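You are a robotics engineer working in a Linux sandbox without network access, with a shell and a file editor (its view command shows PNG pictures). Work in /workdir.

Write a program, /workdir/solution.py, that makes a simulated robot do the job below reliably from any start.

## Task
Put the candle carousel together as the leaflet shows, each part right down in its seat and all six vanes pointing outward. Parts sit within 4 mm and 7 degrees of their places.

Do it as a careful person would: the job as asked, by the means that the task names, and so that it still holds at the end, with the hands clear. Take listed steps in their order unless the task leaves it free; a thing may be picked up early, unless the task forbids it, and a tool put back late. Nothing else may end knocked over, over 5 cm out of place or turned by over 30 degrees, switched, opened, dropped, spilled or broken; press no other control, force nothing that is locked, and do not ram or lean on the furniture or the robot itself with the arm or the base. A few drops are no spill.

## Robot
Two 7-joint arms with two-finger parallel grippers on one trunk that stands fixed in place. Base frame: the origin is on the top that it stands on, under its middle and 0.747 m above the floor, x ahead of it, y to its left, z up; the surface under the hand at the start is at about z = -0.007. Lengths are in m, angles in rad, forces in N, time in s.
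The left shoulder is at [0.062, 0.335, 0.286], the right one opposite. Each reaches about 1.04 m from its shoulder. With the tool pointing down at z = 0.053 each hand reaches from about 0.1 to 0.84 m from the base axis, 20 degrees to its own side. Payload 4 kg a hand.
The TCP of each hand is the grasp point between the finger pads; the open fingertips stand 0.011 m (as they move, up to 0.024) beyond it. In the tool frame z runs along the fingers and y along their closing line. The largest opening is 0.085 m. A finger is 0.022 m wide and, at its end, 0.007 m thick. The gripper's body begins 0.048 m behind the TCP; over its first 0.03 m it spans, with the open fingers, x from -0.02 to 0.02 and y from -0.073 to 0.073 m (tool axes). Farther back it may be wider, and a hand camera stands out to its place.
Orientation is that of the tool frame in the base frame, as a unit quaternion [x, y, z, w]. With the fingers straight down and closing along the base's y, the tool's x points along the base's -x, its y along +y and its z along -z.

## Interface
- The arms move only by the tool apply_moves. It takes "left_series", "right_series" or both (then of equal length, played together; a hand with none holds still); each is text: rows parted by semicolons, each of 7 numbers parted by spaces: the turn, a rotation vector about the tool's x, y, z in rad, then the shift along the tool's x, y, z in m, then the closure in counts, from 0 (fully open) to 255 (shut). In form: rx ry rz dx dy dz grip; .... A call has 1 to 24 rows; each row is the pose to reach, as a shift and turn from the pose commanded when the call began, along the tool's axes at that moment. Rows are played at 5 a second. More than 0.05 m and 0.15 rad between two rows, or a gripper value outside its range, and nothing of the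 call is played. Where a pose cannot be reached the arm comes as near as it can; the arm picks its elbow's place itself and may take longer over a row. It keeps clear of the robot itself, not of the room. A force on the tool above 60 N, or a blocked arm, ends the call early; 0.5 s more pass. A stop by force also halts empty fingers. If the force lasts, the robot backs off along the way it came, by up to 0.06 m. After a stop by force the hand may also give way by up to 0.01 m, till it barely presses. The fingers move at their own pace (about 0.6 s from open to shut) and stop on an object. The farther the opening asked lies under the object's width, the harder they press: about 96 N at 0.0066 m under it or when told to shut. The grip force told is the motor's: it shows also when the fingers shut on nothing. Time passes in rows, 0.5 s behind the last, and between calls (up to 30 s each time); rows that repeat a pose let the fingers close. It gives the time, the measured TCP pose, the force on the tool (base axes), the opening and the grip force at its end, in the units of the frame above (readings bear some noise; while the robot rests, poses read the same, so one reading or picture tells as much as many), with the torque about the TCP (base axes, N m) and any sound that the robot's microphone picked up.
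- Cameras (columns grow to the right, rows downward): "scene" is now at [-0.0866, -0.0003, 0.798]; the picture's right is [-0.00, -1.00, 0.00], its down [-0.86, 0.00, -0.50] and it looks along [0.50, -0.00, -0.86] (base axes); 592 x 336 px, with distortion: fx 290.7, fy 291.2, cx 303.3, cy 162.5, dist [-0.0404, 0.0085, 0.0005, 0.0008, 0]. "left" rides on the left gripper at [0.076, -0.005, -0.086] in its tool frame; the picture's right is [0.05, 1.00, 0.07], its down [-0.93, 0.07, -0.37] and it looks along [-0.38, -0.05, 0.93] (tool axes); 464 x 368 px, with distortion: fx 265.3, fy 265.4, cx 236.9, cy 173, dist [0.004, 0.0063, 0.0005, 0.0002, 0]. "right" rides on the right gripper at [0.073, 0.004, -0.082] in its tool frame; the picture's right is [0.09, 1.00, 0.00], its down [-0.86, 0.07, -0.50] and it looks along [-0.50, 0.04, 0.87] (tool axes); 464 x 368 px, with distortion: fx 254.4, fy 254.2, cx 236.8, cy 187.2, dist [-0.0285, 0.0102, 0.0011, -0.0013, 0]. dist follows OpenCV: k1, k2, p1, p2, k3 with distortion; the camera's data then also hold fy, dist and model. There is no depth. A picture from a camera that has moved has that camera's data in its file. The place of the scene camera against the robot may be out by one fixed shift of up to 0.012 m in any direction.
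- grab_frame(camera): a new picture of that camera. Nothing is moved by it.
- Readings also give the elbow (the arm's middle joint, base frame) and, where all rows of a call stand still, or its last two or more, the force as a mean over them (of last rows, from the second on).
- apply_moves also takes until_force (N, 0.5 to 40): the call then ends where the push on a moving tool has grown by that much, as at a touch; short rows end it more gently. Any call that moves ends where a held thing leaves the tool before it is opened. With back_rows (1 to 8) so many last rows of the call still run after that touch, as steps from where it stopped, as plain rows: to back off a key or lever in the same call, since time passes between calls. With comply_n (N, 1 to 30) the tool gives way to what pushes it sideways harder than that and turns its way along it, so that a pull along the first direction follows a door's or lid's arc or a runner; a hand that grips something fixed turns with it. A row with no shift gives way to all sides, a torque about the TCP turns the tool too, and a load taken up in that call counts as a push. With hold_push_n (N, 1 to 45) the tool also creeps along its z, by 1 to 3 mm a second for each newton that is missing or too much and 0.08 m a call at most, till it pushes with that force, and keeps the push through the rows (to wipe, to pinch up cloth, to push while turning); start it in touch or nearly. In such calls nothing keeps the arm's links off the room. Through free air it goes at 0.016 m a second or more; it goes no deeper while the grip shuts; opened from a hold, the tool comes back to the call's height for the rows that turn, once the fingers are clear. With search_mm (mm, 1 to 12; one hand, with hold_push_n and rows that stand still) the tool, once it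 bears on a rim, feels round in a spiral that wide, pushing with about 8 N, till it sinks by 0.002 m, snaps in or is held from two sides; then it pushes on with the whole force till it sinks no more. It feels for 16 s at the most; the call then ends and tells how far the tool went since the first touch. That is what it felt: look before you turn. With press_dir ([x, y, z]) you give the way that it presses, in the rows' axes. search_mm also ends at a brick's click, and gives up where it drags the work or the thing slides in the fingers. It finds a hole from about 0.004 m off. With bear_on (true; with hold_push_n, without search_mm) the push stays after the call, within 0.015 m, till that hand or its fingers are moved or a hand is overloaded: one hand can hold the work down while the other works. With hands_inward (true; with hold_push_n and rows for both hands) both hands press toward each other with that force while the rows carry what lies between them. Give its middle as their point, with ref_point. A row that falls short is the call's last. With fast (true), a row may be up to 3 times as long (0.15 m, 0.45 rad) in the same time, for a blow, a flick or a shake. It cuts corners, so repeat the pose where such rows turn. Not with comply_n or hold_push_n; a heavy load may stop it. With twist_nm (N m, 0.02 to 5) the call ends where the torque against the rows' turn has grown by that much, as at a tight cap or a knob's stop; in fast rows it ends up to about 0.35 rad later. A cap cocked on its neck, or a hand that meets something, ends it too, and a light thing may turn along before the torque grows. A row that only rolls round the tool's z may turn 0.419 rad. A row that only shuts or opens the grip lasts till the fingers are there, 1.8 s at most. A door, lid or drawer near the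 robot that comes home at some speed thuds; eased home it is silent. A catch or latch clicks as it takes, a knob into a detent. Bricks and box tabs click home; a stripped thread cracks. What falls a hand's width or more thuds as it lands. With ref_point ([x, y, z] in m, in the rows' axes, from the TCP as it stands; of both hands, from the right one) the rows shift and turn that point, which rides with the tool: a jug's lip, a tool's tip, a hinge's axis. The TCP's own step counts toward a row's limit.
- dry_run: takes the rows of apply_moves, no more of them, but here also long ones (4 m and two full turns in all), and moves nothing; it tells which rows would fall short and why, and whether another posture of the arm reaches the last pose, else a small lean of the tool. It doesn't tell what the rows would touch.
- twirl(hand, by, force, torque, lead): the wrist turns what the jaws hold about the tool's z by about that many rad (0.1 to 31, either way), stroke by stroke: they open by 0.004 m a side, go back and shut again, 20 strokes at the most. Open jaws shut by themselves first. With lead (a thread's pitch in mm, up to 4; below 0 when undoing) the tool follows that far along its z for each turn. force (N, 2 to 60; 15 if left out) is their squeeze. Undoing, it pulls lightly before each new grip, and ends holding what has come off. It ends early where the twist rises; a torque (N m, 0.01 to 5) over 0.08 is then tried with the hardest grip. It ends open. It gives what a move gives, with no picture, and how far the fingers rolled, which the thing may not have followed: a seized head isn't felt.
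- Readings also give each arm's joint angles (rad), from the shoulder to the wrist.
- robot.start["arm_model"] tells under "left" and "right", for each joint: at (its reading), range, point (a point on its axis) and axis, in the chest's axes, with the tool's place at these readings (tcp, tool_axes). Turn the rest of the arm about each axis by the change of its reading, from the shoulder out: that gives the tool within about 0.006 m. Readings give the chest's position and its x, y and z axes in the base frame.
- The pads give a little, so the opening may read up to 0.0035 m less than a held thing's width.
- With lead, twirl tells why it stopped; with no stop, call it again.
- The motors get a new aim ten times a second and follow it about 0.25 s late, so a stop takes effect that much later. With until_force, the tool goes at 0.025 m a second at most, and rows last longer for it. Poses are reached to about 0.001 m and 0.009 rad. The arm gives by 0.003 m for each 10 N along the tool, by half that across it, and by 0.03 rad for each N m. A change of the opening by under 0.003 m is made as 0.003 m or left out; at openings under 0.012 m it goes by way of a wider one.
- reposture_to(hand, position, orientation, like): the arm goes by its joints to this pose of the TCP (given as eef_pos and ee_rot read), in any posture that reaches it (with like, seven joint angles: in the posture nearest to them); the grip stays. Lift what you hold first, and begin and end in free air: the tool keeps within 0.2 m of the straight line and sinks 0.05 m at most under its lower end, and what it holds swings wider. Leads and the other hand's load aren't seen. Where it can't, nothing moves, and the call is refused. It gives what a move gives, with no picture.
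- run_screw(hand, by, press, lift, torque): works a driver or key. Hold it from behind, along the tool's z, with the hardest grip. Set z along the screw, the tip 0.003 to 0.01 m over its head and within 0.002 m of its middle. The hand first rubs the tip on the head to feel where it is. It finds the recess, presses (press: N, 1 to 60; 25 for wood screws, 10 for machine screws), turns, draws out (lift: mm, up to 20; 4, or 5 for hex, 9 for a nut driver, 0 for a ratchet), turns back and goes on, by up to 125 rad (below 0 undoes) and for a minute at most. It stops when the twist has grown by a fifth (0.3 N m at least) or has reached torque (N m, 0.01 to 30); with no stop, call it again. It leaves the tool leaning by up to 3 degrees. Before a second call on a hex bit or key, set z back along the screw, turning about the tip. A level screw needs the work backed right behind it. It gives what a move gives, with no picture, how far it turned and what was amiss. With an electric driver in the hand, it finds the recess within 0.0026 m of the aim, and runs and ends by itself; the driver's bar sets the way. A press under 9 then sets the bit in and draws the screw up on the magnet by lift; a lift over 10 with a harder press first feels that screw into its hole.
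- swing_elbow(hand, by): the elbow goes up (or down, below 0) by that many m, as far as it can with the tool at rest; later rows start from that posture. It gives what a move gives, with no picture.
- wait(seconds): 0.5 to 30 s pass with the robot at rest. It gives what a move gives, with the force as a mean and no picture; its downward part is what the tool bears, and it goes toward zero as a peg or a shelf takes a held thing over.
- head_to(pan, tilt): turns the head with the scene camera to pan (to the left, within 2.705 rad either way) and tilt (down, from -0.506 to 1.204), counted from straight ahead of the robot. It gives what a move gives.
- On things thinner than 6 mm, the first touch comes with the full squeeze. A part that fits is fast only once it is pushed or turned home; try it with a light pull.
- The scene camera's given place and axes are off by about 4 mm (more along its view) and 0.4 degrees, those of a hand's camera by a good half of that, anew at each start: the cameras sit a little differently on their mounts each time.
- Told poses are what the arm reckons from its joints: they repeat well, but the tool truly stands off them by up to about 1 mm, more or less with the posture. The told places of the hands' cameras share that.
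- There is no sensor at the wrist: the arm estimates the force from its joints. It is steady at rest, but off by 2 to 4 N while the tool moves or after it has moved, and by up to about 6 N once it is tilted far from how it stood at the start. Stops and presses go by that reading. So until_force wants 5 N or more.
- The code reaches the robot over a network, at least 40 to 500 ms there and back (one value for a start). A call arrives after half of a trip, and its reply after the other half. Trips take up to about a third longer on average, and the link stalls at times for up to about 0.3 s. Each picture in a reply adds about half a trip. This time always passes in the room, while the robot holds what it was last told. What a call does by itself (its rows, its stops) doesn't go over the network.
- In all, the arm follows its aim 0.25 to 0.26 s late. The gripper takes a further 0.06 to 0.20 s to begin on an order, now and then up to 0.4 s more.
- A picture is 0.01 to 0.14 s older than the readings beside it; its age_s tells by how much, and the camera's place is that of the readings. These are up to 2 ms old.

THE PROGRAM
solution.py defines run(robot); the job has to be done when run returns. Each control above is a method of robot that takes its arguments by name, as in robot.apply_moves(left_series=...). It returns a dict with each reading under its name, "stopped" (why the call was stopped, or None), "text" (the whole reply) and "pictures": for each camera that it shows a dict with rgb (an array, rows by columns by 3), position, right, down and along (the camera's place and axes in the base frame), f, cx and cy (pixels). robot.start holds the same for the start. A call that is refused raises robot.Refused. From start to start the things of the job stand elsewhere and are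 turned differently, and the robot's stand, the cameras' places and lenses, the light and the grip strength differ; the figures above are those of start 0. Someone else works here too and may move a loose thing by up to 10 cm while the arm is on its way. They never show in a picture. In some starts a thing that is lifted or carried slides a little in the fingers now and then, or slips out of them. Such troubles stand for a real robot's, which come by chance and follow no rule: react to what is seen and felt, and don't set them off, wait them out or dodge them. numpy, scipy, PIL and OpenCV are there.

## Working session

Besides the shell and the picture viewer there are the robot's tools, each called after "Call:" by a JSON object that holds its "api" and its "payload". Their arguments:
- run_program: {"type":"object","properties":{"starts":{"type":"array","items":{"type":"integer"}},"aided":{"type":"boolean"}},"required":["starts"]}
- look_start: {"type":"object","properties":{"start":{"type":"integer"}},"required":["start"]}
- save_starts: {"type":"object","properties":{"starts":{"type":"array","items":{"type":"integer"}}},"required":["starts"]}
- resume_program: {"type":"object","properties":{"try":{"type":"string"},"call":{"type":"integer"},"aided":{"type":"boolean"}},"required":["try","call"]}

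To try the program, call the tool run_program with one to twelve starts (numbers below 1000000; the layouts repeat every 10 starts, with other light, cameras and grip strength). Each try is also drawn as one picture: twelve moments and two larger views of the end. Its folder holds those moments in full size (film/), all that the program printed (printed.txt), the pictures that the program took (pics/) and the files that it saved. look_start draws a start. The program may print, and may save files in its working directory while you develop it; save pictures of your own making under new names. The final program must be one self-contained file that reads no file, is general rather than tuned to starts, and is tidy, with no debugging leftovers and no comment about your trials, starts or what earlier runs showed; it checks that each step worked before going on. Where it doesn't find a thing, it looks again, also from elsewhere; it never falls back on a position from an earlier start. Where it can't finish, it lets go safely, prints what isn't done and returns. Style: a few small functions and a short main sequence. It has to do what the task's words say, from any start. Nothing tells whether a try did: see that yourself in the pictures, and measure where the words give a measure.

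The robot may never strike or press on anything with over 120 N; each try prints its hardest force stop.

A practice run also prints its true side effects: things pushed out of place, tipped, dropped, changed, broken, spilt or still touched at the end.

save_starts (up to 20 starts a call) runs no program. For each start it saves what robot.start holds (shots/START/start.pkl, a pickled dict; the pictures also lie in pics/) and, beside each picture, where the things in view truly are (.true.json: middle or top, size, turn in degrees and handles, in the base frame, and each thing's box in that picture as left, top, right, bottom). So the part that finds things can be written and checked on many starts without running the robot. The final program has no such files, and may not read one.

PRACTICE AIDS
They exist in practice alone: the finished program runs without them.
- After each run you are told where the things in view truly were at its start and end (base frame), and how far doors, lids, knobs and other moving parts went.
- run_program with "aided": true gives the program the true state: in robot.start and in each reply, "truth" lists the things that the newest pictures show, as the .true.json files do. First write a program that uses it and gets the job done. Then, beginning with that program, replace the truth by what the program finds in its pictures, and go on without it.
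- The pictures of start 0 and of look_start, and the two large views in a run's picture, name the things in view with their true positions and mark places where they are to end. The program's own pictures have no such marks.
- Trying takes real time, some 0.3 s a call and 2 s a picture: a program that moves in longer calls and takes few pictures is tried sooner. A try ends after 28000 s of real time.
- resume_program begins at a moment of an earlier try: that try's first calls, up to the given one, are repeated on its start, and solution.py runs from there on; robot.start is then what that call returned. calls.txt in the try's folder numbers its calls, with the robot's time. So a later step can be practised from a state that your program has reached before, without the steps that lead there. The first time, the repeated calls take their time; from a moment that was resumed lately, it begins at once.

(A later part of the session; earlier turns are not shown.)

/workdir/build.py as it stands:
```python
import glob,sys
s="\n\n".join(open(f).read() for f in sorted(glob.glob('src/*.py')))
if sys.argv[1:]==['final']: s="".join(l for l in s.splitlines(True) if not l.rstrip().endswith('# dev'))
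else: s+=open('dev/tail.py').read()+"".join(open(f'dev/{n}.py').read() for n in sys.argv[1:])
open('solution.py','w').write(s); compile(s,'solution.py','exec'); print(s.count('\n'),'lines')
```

View /workdir/v/s.png

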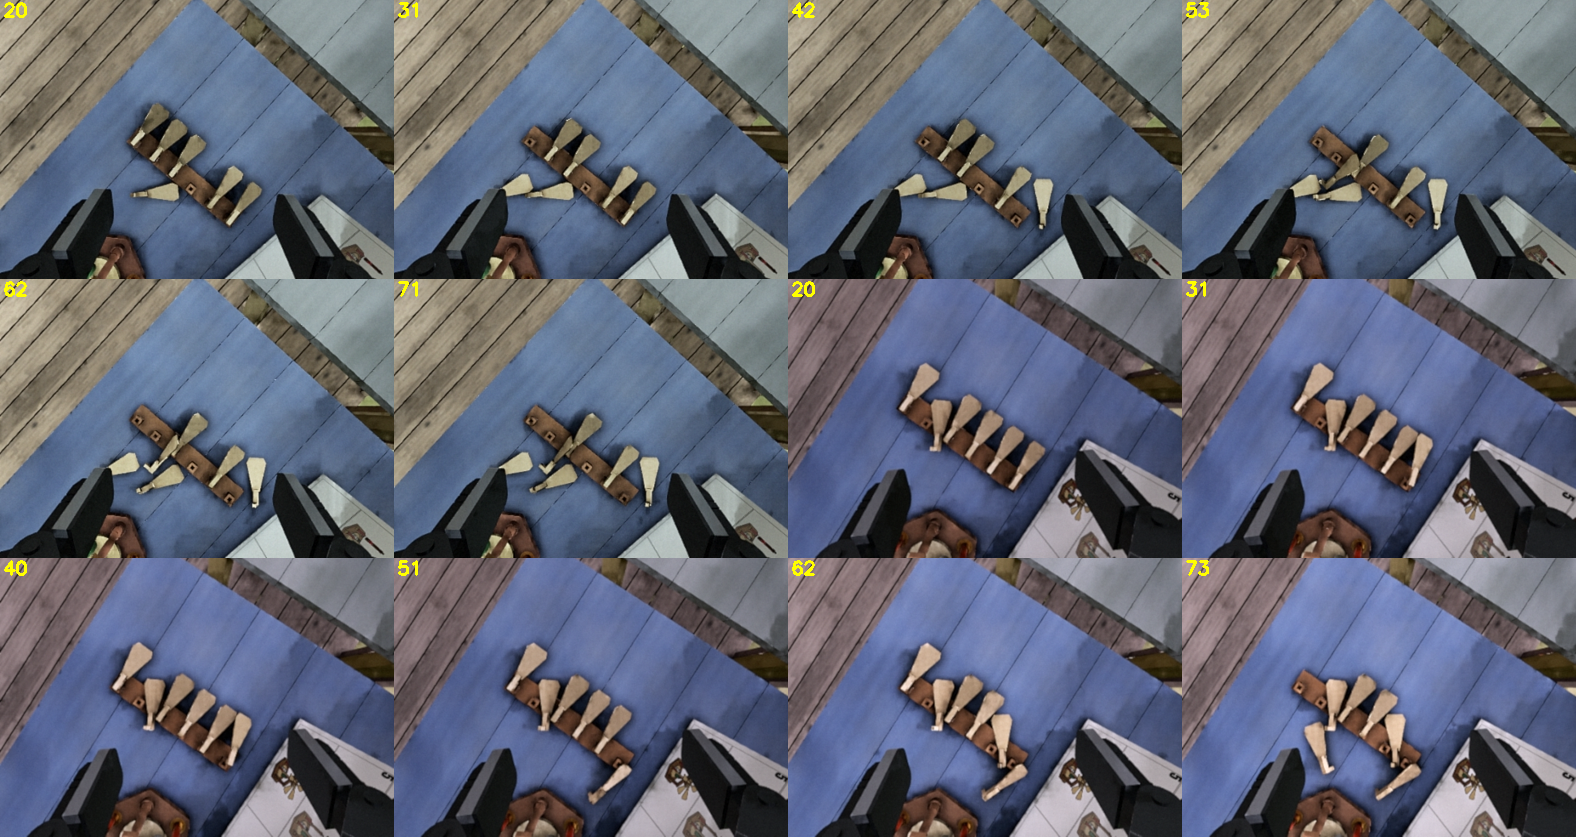

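```bash
cd /workdir && python build.py final && md5sum solution.py /tmp/final_038.py && wc -l src/*.py && cat src/40_search.py
```

```text
1377 lines
568997ddadc91581e25f0e2432171a3c  solution.py
568997ddadc91581e25f0e2432171a3c  /tmp/final_038.py
  209 src/10_geom.py
  103 src/20_models.py
  203 src/30_vision.py
  149 src/40_search.py
  133 src/50_arm.py
  107 src/60_plan.py
  484 src/70_job.py
 1388 total
# ---------------------------------------------------------------- finding by colour and shape

# log(red / green), log(blue / green) and a fifth of the log brightness, each less that of the grey gripper
COLOURS = {"table": [(-0.29, 0.12, 0.26), (-0.16, 0.22, 0.26), (-0.08, 0.28, 0.26), (-0.14, 0.08, 0.26),
                     (-0.14, 0.04, 0.02), (-0.05, 0.12, 0.02)],
           "green": [(-0.48, -0.35, 0.06)], "white": [(0.01, -0.02, 0.29), (0.01, -0.02, 0.14)],
           "red": [(0.9, 0.15, 0.09), (0.82, -0.28, 0.09), (1.3, 0.3, 0.12)],
           "pale": [(0.12, -0.21, 0.32), (0.08, -0.32, 0.22)], "wood": [(0.35, -0.28, 0.22), (0.34, -0.4, 0.1)]}
# Pale wood in full light is nearly white, so this shade counts only where pale wood is looked for.
GLARE = (0.09, -0.12, 0.36)
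# Changes of pose that colour alone hardly shows, so that each is tried against the edges.
LOOK_ALIKE = {"base": spins(24)[:12], "hub": spins(24)[:4],
              "rack": [yawed(a, (x * MM, y * MM, 0)) for a, x in ((0, 0), (np.pi, 17.5)) for y in range(-24, 25, 12)]}


def tint(view, colour, known=()):
    """For each pixel, how surely it has the colour and how much it counts beside the known things."""
    logs = np.log(np.float32(view.rgb) + 10) @ np.float32([[1, 0, 1 / 15], [-1, -1, 1 / 15], [0, 1, 1 / 15]])
    logs -= np.median(logs[ndimage.binary_erosion(view.cover(view.hand, 0), iterations=8)], 0)
    colours = {**COLOURS, "pale": COLOURS["pale"] + [GLARE] * (colour == "pale")}
    near = {name: np.min([cv2.subtract(logs, (*c, 0)) ** 2 @ np.ones(3, np.float32) for c in shades], 0) ** -2
            for name, shades in colours.items()}
    sure = near[colour] / sum(near.values())
    weight = 1 - np.float32(np.any([view.cover(body, 3) for body in (view.hand, *view.held)], 0))
    if colour == "white":
        weight *= np.clip((logs[..., 2] - 0.13) / 0.06, 0.1, 1)
    for body in known:
        cover = view.cover(body, 1)
        sure[cover] *= sure[cover] * (KINDS[body.name].colour != colour)
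        weight[cover] *= 0.25 + 0.75 * sure[cover]
    return view, np.dstack([sure * weight, weight])


def sample(view, layers, points):
    """Mean of the layers over each row of points."""
    uv = np.rint(view.project(points)).astype(np.int32)
    height, width = layers.shape[:2]
    padded = np.pad(layers, ((1, 1), (1, 1), (0, 0)))
    return padded[np.clip(uv[..., 1], -1, height) + 1, np.clip(uv[..., 0], -1, width) + 1].mean(1)


def share(tints, points, unseen=0):
    """For each row of points, the share of the colour among what the views show there."""
    sure, seen = sum(sample(*t, points) for t in tints).T
    return (sure + 0.3 * unseen) / (seen + 0.3)


def likeness(body, tints):
    """How fully the body's silhouettes have its colour, less how much of it lies around them."""
    sums = np.zeros((2, 2))
    for view, layers in tints:
        inside, near, far = (view.cover(body, grow) for grow in (0, 1, 5))
        sums += [layers[part].sum(0) / (part.sum() + 20) for part in (inside, far & ~near)]
    return sums[0, 0] / (sums[0, 1] + 0.1) - (sums[1, 0] + 0.1) / (sums[1, 1] + 0.1)


def bare_table(views, height):
    """A grid of points 5 mm apart at the table's height, and which of them show the bare top."""
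    grid = np.dstack(np.meshgrid(np.arange(-0.1, 1.1, 5 * MM), np.arange(-0.8, 0.6, 5 * MM), height))
    blue = share([tint(v, "table") for v in views], grid.reshape(-1, 1, 3)).reshape(grid.shape[:2]) > 0.6
    labels, _ = ndimage.label(ndimage.binary_opening(blue, iterations=2))
    return grid, np.uint8(labels == 1 + np.bincount(labels.ravel(), minlength=2)[1:].argmax())


def table_spots(views, height):
    grid, bare = bare_table(views, height)
    check(bare.any(), "the table is not found")
    return grid[cv2.fillConvexPoly(bare, cv2.convexHull(cv2.findNonZero(bare)), 1) > 0]


def free_spot(views, height, known):
    """The spot in easy reach that has the most bare table around it."""
    grid, bare = bare_table(views, height)
    for body in known:
        cells = (body.world(body.shape.corners) - grid[0, 0])[:, :2] / (5 * MM)
        cv2.fillConvexPoly(bare, cv2.convexHull(np.int32(cells)), 0)
    x, y, _ = np.moveaxis(grid - SHOULDER, 2, 0)
    handy = (abs(np.hypot(x, y) - 0.51) < 0.12) & (x > 0.6 * abs(y))
    return grid[handy][ndimage.distance_transform_edt(bare)[handy].argmax()]


def resting(name, size, down):
    """The pose of a part on the plane z = 0, with its middle over the origin and one of its directions down."""
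    T = aligning(unit(np.array(down)), -UP)
    x, y, _ = moved(T, SHAPES[name].cloud(-1, 0)).mean(0)
    return pose(np.multiply((x, y, moved(T, SHAPES[name].corners)[:, 2].min()), -size)) @ T


def rest_poses(name, size):
    """The ways a part can rest on the table; the first of a vane is in the rack."""
    return [raised(resting(name, size, down), 8.6 * MM * size * (name == "vane" and k == 0))
            for k, down in enumerate(KINDS[name].downs)]


def guesses(body, spots, tints, count):
    """The likeliest poses, apart from each other, of a body that rests as it does now."""
    width = max(2 * MM, 0.02 * np.ptp(body.shape.corners))
    core, rim = body.shape.cloud(-1, 0), body.shape.cloud(width, 3 * width)
    thickest = body.world(core[(body.shape.distance(core) + 0.05 * np.linalg.norm(core - core.mean(0), axis=1)).argmin()])
    core, rim = body.world(core[:150]), body.world(rim[~body.shape.hides(rim, body.local(UP))][:150])

    def ranked(poses, points):
        score = share(tints, moved(poses, core[:points])) - 0.6 * share(tints, moved(poses, rim[:points]), 1)
        return poses[np.argsort(-score)]

    places = spots[share(tints, (spots + thickest * UP)[:, None]) > 0.25]
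    turns = around(36)[:36 // KINDS[body.name].symmetry if body.T[2, 2] > 0.999 else 36]
    poses = placings(places[::1 + len(places) * len(turns) // 30000], turns) @ pose(thickest * [-1, -1, 0])
    poses = ranked(ranked(poses, 12)[:2500], 80)
    nearby = placings(box(*[(-4, -2, 0, 2, 4)] * 2, [0]) * width / 2, np.radians([-6, -3, 0, 3, 6]))
    for _ in range(count):
        if len(poses):
            yield ranked(poses[0] @ nearby, 150)[0] @ body.T
            poses = poses[np.linalg.norm(poses[:, :2, 3] - poses[0, :2, 3], axis=1) > 0.02]


def find(name, size, spots, views, known, count=1):
    """The best matches for a part among all that is not known yet."""
    tints, found = [tint(v, KINDS[name].colour, known) for v in views], []
    reaches = (10, 7) * (np.ptp(SHAPES[name].corners) > 0.17).item() + (5, 4, 3, 2)
    for rest in rest_poses(name, size):
        for T in guesses(Body(SHAPES[name], rest, size, name), spots, tints, 1 if name == "base" else 2 * count + 1):
            for change in LOOK_ALIKE.get(name, [pose()]):
                body = Body(SHAPES[name], T @ change, size, name)
                support = fit(body, views, (4, 4, 1, 0, 0, 5), known, reaches=reaches)
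                body.dbg = (likeness(body, tints), support)  # dev
                found.append((likeness(body, tints) * support ** 0.5, body))
    best = []
    for score, body in sorted(found, key=lambda f: -f[0]):
        if score > KINDS[name].least and not any(overlap(body, other) for other in best + list(known)):
            if not best or likeness(body, [tint(v, KINDS[name].colour, known + best) for v in views]) > 0.6 * score:
                best.append(body)
    print("found", name, *[f"{(b.at / MM).round()}{np.round(b.dbg, 2)}{np.degrees(np.arccos(b.T[2, 2].clip(-1, 1))):.0f}" for b in best[:count + 1]])  # dev
    if 0 < len(best) < count:
        return best + find(name, size, spots, views, known + best, count - len(best))
    return best[:count]


def right_way_up(part, views, others):
    """The pose of the hub or a vane, or that pose turned over, by which face shows the holes or the tenon."""
    over = part.T @ pose(UP * part.shape.solids[0][:, 2].max() * part.size, (np.pi, 0, 0))
    if part.name == "hub":
        return max(part.T, over, key=lambda T: evidence(part.posed(T), views, others))
    return max(part.T, over, key=lambda T: fit(part.posed(T), views, (3, 3, 3, 4, 4, 4)))


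def overlap(one, other):
    return (other.distance(one.world(one.shape.cloud(-1, 0))) < 2 * MM).mean() > 0.15 or (
        one.name == other.name and np.linalg.norm((one.middle - other.middle)[:2]) < 0.012)
```

```bash
cd /workdir && cat src/70_job.py
```

```text
# ---------------------------------------------------------------- what is where

STANDING, FREE = (3, 3, 0.7, 0, 0, 4), (3, 3, 1, 2, 2, 4)

# In the leaflet's order: what carries each part, its seats there (mm), and how far it slides down into them.
Seating = collections.namedtuple("Seating", "carrier seats stroke")
ON_PEGS = Seating("turntable", [pose((x, y, 7.6)) for x, y in PEGS], 9.6)
SEATINGS = {
    "turntable": Seating("base", [pose((0, 0, 20.2))], 20.8),
    "fir": ON_PEGS, "snowman": ON_PEGS,
    "candle": Seating("base", [pose((x, y, 19.2)) for x, y in CUPS], 12.2),
    "post": Seating("base", [pose((x, y, 17.5)) for x, y in SOCKETS], 13.5),
    "beam": Seating("base", [pose((0, 0, 130))], 42.5),
    "hub": Seating("beam", [yawed(a, (0, 0, 23.5)) for a in around(24)[:4]], 19),
    "vane": Seating("hub", [yawed(a) @ pose((19.18, 0, 24.8)) for a in around(6)], 15.5),
}


def racked(part):
    return part.name == "vane" and part.T[2, 2] > 0.98


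class Scene:
    """The model of the table: all things on it, and which seat each seated part has."""

    def __init__(self):
        self.things, self.seated, self.size, self.table = fixtures(), {}, 1.0, -0.007

    def named(self, name):
        return [b for b in self.things if b.name == name]

    def besides(self, body):
        return [b for b in self.things if b is not body]

    def riders(self, body):
        return [b for b in self.seated if SEATINGS[b.name].carrier == body.name]

    def loose(self):
        return [b for b in self.things if b.name in SEATINGS and b not in self.seated]

    def undone(self):
        done = collections.Counter(b.name for b in self.seated)
        return [name for name in SEATINGS for _ in range(KINDS[name].count - done[name])]

    def free_seats(self, name):
        taken = [index for b, index in self.seated.items() if SEATINGS[b.name] is SEATINGS[name]]
        return [index for index in range(len(SEATINGS[name].seats)) if index not in taken]

    def seat_pose(self, name, index):
        seat = SEATINGS[name].seats[index]
        return self.named(SEATINGS[name].carrier)[0].T @ pose(seat[:3, 3] * MM * self.size, turn_of(seat))

    def shift(self, body, T):
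        """Moves the model of a body, with all that is seated on it."""
        for part in self.riders(body):
            self.shift(part, T @ inv(body.T) @ part.T)
        body.T = T

    def measure(self, body, views, least=0.25):
        """Corrects the pose of the base or of a seated part; tells whether it is there."""
        others, plain = self.besides(body), body.posed(body.T)
        jumped = nudged(plain, nearest(views, body), others)
        play = (2, 2, 0.5, 1, 1, 3) if body.name in ("hub", "vane") else STANDING
        supports = [fit(b, views, play, others, reaches=(4, 3, 3, 2, 2, 2)) - doubt
                    for b, doubt in ((plain, 0), (jumped, 0.08))]
        dev_fit("seated" if least < 0.25 else "carrier", (plain, jumped)[np.argmax(supports)], body.T, views[-1], max(supports), supports[0])  # dev
        if max(supports) <= least:
            return False
        best = (plain, jumped)[np.argmax(supports)]
        if body.name == "turntable":
            best.T = spun(body.posed(unspun(best.T, body.T)), nearest(views, body), others)
            dev_fit("pegs", body.posed(best.T), body.T, views[-1], 0, 0)  # dev
        self.shift(body, best.T)
        return True

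    def trace_hub(self, hub, view):
        """Finds how the hub has turned, and which of its holes have the vanes."""
        self.shift(hub, spun(hub, view, self.besides(hub)))
        if self.riders(hub):
            vanes = np.vstack([hub.local(b.world(b.shape.marks)) for b in self.riders(hub)])
            poses = hub.T @ spins(6)
            self.shift(hub, poses[share([tint(view, "pale")], moved(poses, vanes)).argmax()])

    def trace_base(self, base, spots, views):
        """Finds the base again after it was moved, with all that is seated on it."""
        start, trials = base.T, []
        rough = next(guesses(base.posed(pose()), spots, [tint(v, "wood") for v in views], 1), start)
        for turn in np.radians(range(-80, 90, 20)):
            self.shift(base, yawed(yaw_of(start) + turn, rough[:3, 3]))
            trial = nudged(base, nearest(views, base), self.besides(base), stride=3)
            trials.append((fit(trial, views, STANDING, self.besides(base)), trial.T))
        print("trace", rough[:3, 3], np.round([t[0] for t in trials], 2))  # dev
        self.shift(base, max(trials, key=lambda t: t[0])[1])
        if not self.measure(base, views, least=0.3):
            self.shift(base, start)
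            raise Trouble("the base is not found")

    def search_seats(self, name, views):
        """Looks for a part that has dropped into a seat; unless it is right down, it counts as loose."""
        parts = {i: Body(SHAPES[name], self.seat_pose(name, i), self.size, name) for i in self.free_seats(name)}
        support, index = max((fit(part, views, (2, 2, 6, 3, 3, 3), self.things), i) for i, part in parts.items())
        print("seats", name, round(support, 2), index, (parts[index].T - self.seat_pose(name, index))[:3, 3] / MM)  # dev
        if support > 0.3:
            self.things.append(parts[index])
            if np.linalg.norm(parts[index].at - self.seat_pose(name, index)[:3, 3]) < 3 * MM:
                self.seated[parts[index]] = index

    def resemblance(self, body, view):
        return likeness(body, [tint(view, KINDS[body.name].colour, self.besides(body))])

    def measure_loose(self, part, views):
        before = part.T
        support = fit(part, views, FREE if part.name == "vane" and not racked(part) else STANDING, self.things)
        like = self.resemblance(part, views[-1])
        dev_fit("approach", part, before, views[-1], support, like)  # dev
        least = max(0.5 - like, 0.35 * (part.name == "vane"))
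        check(like > 0.05 and support > least, f"the {part.name} is not where it was seen")
        if KINDS[part.name].symmetry == 36:
            part.T = unspun(part.T, before)

    def rack_under(self, vane, view):
        """How well the view bears out a rack with the vane in one of its sockets."""
        level = yawed(yaw_of(vane.T), vane.at)
        racks = [Body(SHAPES["rack"], level @ pose(np.array([0, y, -22.4]) * MM * self.size), self.size) for y in SLOTS]
        return max(fit(rack, [view], (1, 1, 0.2, 1, 0.2, 2), [vane], level, (9, 7, 6, 4, 3, 2, 2)) for rack in racks)

    def missed_in(self, view):
        """The loose parts that the view should show and does not."""
        near = [b for b in self.loose() if np.linalg.norm((b.at - view.hand.at)[:2]) < 0.2]
        clear = [b for b in near if view.shows(b.world(b.shape.cloud(-1, 0)), self.besides(b)).mean() > 0.7]
        return [b for b in clear if self.resemblance(b, view) < 0.05 and fit(b.posed(b.T), [view], STANDING) < 0.25]


# ---------------------------------------------------------------- the job

# The camera's places for a look over the table.
SURVEY = [(0.45, -0.42), (0.68, -0.4), (0.68, -0.17), (0.48, -0.18), (0.42, 0.06), (0.24, 0.14), (0.22, -0.1)]

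# For each attempt at a part, how far the camera's places are shifted for another look.
RETRIES = [(0, 0), (0, 0)] + [(-0.05, 0.05), (0, -0.06), (-0.06, -0.03), (0, 0.06), (0, 0)] * 2

# Offsets (mm) at which a part that has landed on a rim is tried again; the first is along the camera's view.
PROBES = [(0, 0), (1.2, 0), (-1.2, 0), (2.4, 0), (-2.4, 0), (0, 1.2), (0, -1.2)]


class Job:
    """Takes the parts to their seats. `load` is the part in the hand, `in_hand` its pose in the tool frame."""

    def __init__(self, robot):
        self.arm, self.scene = Arm(robot), Scene()
        self.load, self.failed, self.wary = None, [], True

    def above_all(self, T):
        """The pose raised until the hand and its load pass over every part, and straightened as the wrist needs."""
        top = max([self.scene.table + 0.16] + [b.top for b in self.scene.seated])
        points = hand_shape(0, camera=True).corners
        if self.load:
            points = np.vstack([points, moved(self.in_hand, self.load.shape.corners * self.load.size)])
        for leaned in (straightened(T, share) for share in np.linspace(0, 1, 11)):
            over = within_reach(raised(leaned, max(0, top + 0.035 - moved(leaned, points)[:, 2].min())))
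            if joints(over[None])[0, 5] < 1.88:
                break
        return over

    def rise(self):
        self.arm.move(within_reach(raised(self.above_all(self.arm.aim), 0.06)))

    def watch(self, stopped):
        self.feel_load()
        check(not stopped, "the hand met something on its way")

    def cross_to(self, goal):
        """Goes up and across until the hand is over a pose, or as near to that as it can."""
        arm = self.arm
        for go, T in ((arm.move, arm.aim), (functools.partial(arm.swing, lifted=self.above_all), goal)):
            if apart(self.above_all(T), arm.aim) > 0.01:
                self.watch(go(self.above_all(T)))

    def travel(self, goal):
        """Goes up, across and down to a pose."""
        self.cross_to(goal)
        check(apart(self.above_all(goal), self.arm.T) < 0.02, "the hand does not get over its goal")
        self.watch(self.arm.move(goal, step=0.012))
        check(apart(goal, self.arm.T) < 0.02, "the hand does not get down to its goal")

    def gripping(self):
        return self.arm.gap > 0.6 * self.hold.width * MM

    def feel_load(self):
        if self.load and not self.gripping():
            self.load = None
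            raise Trouble("it slipped out of the fingers")

    def look(self):
        """A new view, which also tells how the load now sits in the hand."""
        self.feel_load()
        view = self.arm.look()
        if self.load:
            self.load.T = self.tracker.locate(view)
            self.in_hand, view.held = inv(view.hand.T) @ self.load.T, [self.load.posed(self.load.T)]
            dev_save("in hand", self.load)  # dev
        return view

    def look_around(self):
        """A new view, in which the parts nearby must still be in their places."""
        view = self.look()
        print(*[f"MISSED {b.name} p{DEV['n']}" for b in self.scene.missed_in(view)])  # dev
        check(self.load or not self.wary or not self.scene.missed_in(view), "a part has been moved")
        return view

    def look_down_at(self, goal):
        """A view from travelling height over the goal, with the fingers straight down."""
        self.cross_to(straightened(goal, 1))
        return self.look_around()

    def survey(self, offset):
        arm, views = self.arm, []
        self.rise()
        if not self.load:
            arm.jaws(0.085)
        for x, y in np.add(SURVEY, offset):
            self.cross_to(arm.overlooking(x, y))
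            views.append(self.look())
        return views

    def calibrate(self, base):
        """Measures the parts' size, the table's height and the camera's mount on close views of the base."""
        views, trials = [], []
        for twist, pitch, height in ((-1.4, 0.5, 0.11), (-0.1, 0.1, 0.2), (1.1, -0.15, 0.15), (2.3, 0.5, 0.11)):
            self.travel(yawed(twist, base.at + UP * height) @ FINGERS_DOWN @ pose(turn=(0, pitch, 0)))
            views.append(self.look())
        for turn in around(6)[:3]:
            trial = base.posed(base.T @ yawed(turn))
            fit(trial, views, (9, 9, 3, 0, 0, 9), reaches=range(24, 8, -2))
            for _ in range(3):
                support = fit(trial, views, (9, 9, 9, 0, 0, 5), reaches=np.repeat((10, 8, 6, 4, 3, 2), 2), calibrate=True)
                trials.append((support, trial.posed(trial.T), self.arm.mount.copy()))
                self.arm.mount[:] = np.eye(4)
        support, base, mount = max(trials, key=lambda t: t[0])
        print("calibrated", np.round([t[0] for t in trials], 2), round(base.size, 3), base.at / MM)  # dev
        check(support > 0.45, "the base is not where it was seen")
        self.scene.size, self.scene.table, self.arm.mount[:] = base.size, base.at[2], mount
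        self.scene.things.append(base)

    def take_stock(self, offset):
        """Looks over the whole table and finds the base and all that is loose."""
        scene, views = self.scene, self.survey(offset)
        spots = table_spots(views, scene.table)
        if not scene.named("base"):
            found = find("base", scene.size, spots, views, fixtures())
            check(found, "the base is not found")
            self.calibrate(found[0])
            spots[:, 2] = scene.table
        elif not scene.measure(scene.named("base")[0], views, least=0.3):
            scene.trace_base(scene.named("base")[0], spots, views)
        for hub in set(scene.named("hub")) & set(scene.seated):
            if not scene.measure(hub, views, least=0.3):
                scene.trace_hub(hub, nearest(views, hub))
        scene.things = [b for b in scene.things if b in scene.seated or b is self.load or b.name in ("robot", "base")]
        if not self.load:
            scene.search_seats(scene.undone()[0], views)
        for name, kind in KINDS.items():
            missing = kind.count - len(scene.named(name))
            if missing > 0:
                scene.things += find(name, 1.0 if name == "leaflet" else scene.size, spots, views, scene.things, missing)
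        for part in scene.loose():
            if part.name in ("hub", "vane") and part is not self.load and not racked(part):
                part.T = right_way_up(part, views, scene.besides(part))

    def choose(self, parts, holds, goals):
        """The best plan for any of the parts; one on its side goes first, as it needs most room at its seat."""
        plans = [best_plan(b, holds, goals, self.scene.besides(b), self.scene.table, self.failed) for b in parts]
        print("  plan", np.round([p.cost for p in plans], 1))  # dev
        return min((p for p in plans if p.part), key=lambda p: p.cost + 25 * abs(p.part.T[2, 2]), default=None)

    def reach_for(self, plan):
        """Brings the open fingers around the part, measuring it on the way."""
        arm, scene, part = self.arm, self.scene, plan.part
        goal = part.T @ plan.tool
        self.failed.append(goal)
        views = [self.look_down_at(goal)]
        scene.measure_loose(part, views)
        arm.closure = int(255 * (1 - (plan.hold.width * part.size + 16) / 85.2))
        self.travel(pose(way_out(goal) * (part.top + 0.045 - goal[2, 3])) @ part.T @ plan.tool)
        scene.measure_loose(part, views + [self.look_around()])
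        goal = part.T @ plan.tool
        check(not arm.move(goal, until_force=6), "the fingers met something on their way down")
        check(apart(goal, arm.T) < 2.5 * MM, "the hand does not reach it")

    def grip(self, plan):
        """Shuts the fingers, measures how the part sits in them, and lifts it."""
        arm, part, width = self.arm, plan.part, plan.hold.width * MM * plan.part.size
        arm.jaws(0)
        print("  gap", arm.gap, round(width, 4), plan.hold)  # dev
        if abs(arm.gap - width) > 3.5 * MM:
            arm.jaws(max(arm.gap, width) + 0.012)
            raise Trouble("the fingers did not get it")
        view = arm.look()
        side = view.hand.T[:3, 1]
        part.T = pose(side * (side @ (view.hand.T - part.T @ plan.tool)[:3, 3])) @ part.T
        before = part.T  # dev
        others = self.scene.besides(part)
        fit(part, [view], (0.7, 0.3, 0.4, 0.3, 0.3, 0.7), others, view.hand.T @ pose(UP * 0.01), reaches=(4, 3, 2, 2))
        dev_fit("gripped", part, before, view, 0, 0, arm.T)  # dev
        self.load, self.in_hand, self.home = part, inv(view.hand.T) @ part.T, part.T
        self.tracker, self.hold = Tracker(part, view, others), plan.hold
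        self.lift()
        self.failed.pop()

    def lift(self):
        """Raises the load, twisting it slightly to and fro so that a vane comes out of the rack."""
        arm, axis = self.arm, pose(self.load.at)
        arm.follow([axis @ yawed(0.03 * np.sin(k * np.pi / 3), UP * k * 2 * MM) @ inv(axis) @ arm.aim for k in range(1, 13)])
        if racked(self.load):
            view = arm.look()
            down, up = (self.scene.rack_under(self.load.posed(T), view) for T in (self.home, view.hand.T @ self.in_hand))
            print("  RACK", round(down, 2), round(up, 2))  # dev
            if up > down + 0.1:
                arm.move(self.carrying(self.home), until_force=7)
                self.let_go()
                raise Trouble("the rack came up with it")

    def pick(self, name):
        """Takes up a part for one of its free seats or, if no grasp suits any, to lay it down anew."""
        scene, free = self.scene, self.scene.free_seats(name)
        parts = [b for b in scene.loose() if b.name == name]
        check(parts, "none is found")
        plan = self.choose(parts, HOLDS[name], [scene.seat_pose(name, i) for i in free])
        if not plan:
            return self.pick_to_lay_down(parts)
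        self.reach_for(plan)
        self.grip(plan)
        self.seat, self.spin = free[plan.goal], plan.spin

    def pick_to_lay_down(self, parts):
        """Takes up a part to lay it on a better face in a free spot or, failing that, where that can be done next."""
        part, spot = parts[0], free_spot(self.survey((0, 0)), self.scene.table, self.scene.things)
        holds = HOLDS[part.name] + ROUGH_HOLDS.get(part.name, [])
        homes = layings(part, spot, LAYINGS.get(part.name, [-UP]))
        plan = self.choose(parts, holds, homes)
        if not plan:
            others, table = self.scene.besides(part), self.scene.table
            homes = [T for T in layings(part, spot, [(1, 0, 0) if part.name == "hub" else -part.T[2, :3]])
                     if best_plan(part.posed(T), holds, homes, others, table, []).cost < 25]
            plan = homes and self.choose([part], holds, homes)
        check(plan, "there is no room to take it")
        self.reach_for(plan)
        self.grip(plan)
        self.seat, self.home = None, homes[plan.goal] @ plan.spin

    def carrying(self, T, height=0.0):
        """The tool pose that holds the load at some height over a pose."""
        return raised(T, height) @ inv(self.in_hand)

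    def push(self, seat):
        """Lowers the load gently, and firmly on the last bit; tells how far above the seat it stops."""
        heights = np.arange((self.arm.aim @ self.in_hand - seat)[2, 3], 3 * MM, -MM)
        self.arm.follow([self.carrying(seat, height) for height in (*heights, -7 * MM)], until_force=7)
        self.feel_load()
        return (self.arm.T @ self.in_hand - seat)[2, 3]

    def sink(self, seat):
        """Lowers the load into a seat, feeling around wherever it lands on a rim; tells if it got there."""
        arm, level, turn = self.arm, np.inf, 0
        while turn < len(PROBES):
            aim = pose(moved(yawed(yaw_of(arm.aim)), np.r_[PROBES[turn], 0] * MM)) @ seat
            if turn:
                arm.follow([raised(arm.aim, 3 * MM), self.carrying(aim, level + 3 * MM)])
            short = self.push(aim)
            print("  PUSH", self.load.name, turn, ((arm.T @ self.in_hand - seat)[:3, 3] / MM).round(1))  # dev
            if short < 3 * MM:
                return short > -4.5 * MM
            if short < level - 2 * MM:
                seat, level, turn = aim, short, 0
            turn += 1
        return level < 5 * MM

    def let_go(self):
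        """Leaves the load where it is, and feels whether the fingers are empty."""
        arm, part, self.load = self.arm, self.load, None
        arm.jaws(arm.gap + self.hold.slack * MM)
        arm.move(pose(way_out(arm.aim) * 0.03) @ arm.aim, step=0.01)
        arm.move(self.above_all(arm.aim))
        arm.jaws(0)
        if self.gripping():
            self.load = part
            self.scene.seated.pop(part, None)
            raise Trouble("it clung to a finger")
        arm.jaws(0.085)

    def set_down(self):
        self.travel(self.carrying(self.home, 0.035))
        self.arm.move(self.carrying(self.home), until_force=7)
        self.let_go()

    def put_back(self):
        """Sets the load down, so that another grasp is tried next."""
        if self.seat is not None:
            self.failed.append(self.carrying(self.target()))
        self.set_down()

    def target(self):
        return self.scene.seat_pose(self.load.name, self.seat) @ self.spin

    def line_up(self, carrier, height):
        """Measures the load and what will carry it in one view, and holds the load over its seat."""
        for _ in range(4):
            self.scene.measure(carrier, [self.look()])
            before = self.arm.aim
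            self.arm.move(self.carrying(self.target(), height), until_force=7)
            if apart(before, self.arm.aim) < 1.5 * MM:
                return

    def place(self):
        if self.seat is None:
            self.set_down()
            raise Trouble("it had to be laid down anew")
        scene, seating = self.scene, SEATINGS[self.load.name]
        stroke = seating.stroke * MM * scene.size
        view = self.look_down_at(self.carrying(self.target()))
        for name in dict.fromkeys(["base", seating.carrier]):
            check(scene.measure(scene.named(name)[0], [view]), f"the {name} is not where it was seen")
        self.travel(self.carrying(self.target(), stroke + 0.03))
        for _ in range(3):
            self.line_up(scene.named(seating.carrier)[0], stroke + 0.006)
            if self.sink(self.target()):
                self.load.T, scene.seated[self.load] = self.target(), self.seat
                return self.let_go()
            self.arm.move(raised(self.arm.aim, stroke + 0.02), step=0.008)
        self.put_back()
        raise Trouble("it does not go down into its seat")

    def confirm(self, part):
        """Looks whether the part has stayed in its seat, if need be from other sides."""
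        for twist in (yaw_of(self.arm.aim), 0, -1.3, 1.3):
            view = self.look_down_at(yawed(twist, self.arm.aim[:3, 3]) @ FINGERS_DOWN)
            if self.scene.measure(part, [view], least=0.2):
                return
        del self.scene.seated[part]
        raise Trouble("it did not stay in its seat")

    def mount(self, name):
        """Seats one part; after any trouble it looks over the table anew and tries again."""
        count = len(self.scene.seated)
        for attempt, offset in enumerate(RETRIES):
            print("==", name, self.arm.reply["clock"])  # dev
            try:
                self.wary = not attempt
                if self.load and attempt % 3 == 2:
                    self.put_back()
                if attempt or not self.scene.named("base"):
                    self.take_stock(offset)
                if len(self.scene.seated) > count:
                    return
                if not self.load:
                    self.pick(name)
                part = self.load
                self.place()
                self.wary = False
                return self.confirm(part)
            except (Trouble, ValueError, self.arm.robot.Refused) as trouble:
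                print(f"{name}: {trouble}")
        raise Trouble(f"the {name} could not be seated")

    def withdraw(self):
        """Sets down what the hand still holds and takes the hand aside."""
        if self.load:
            with contextlib.suppress(Trouble):
                self.set_down()
        self.rise()
        self.arm.look()  # dev
        with contextlib.suppress(Trouble):
            self.cross_to(self.arm.overlooking(*SURVEY[0]))


def run(robot):
    park_left_hand(robot)
    job = Job(robot)
    try:
        for name in job.scene.undone():
            job.mount(name)
    except Trouble as trouble:
        print(f"Stopped: {trouble}. Not in place: {', '.join(job.scene.undone())}.")
    job.withdraw()
```

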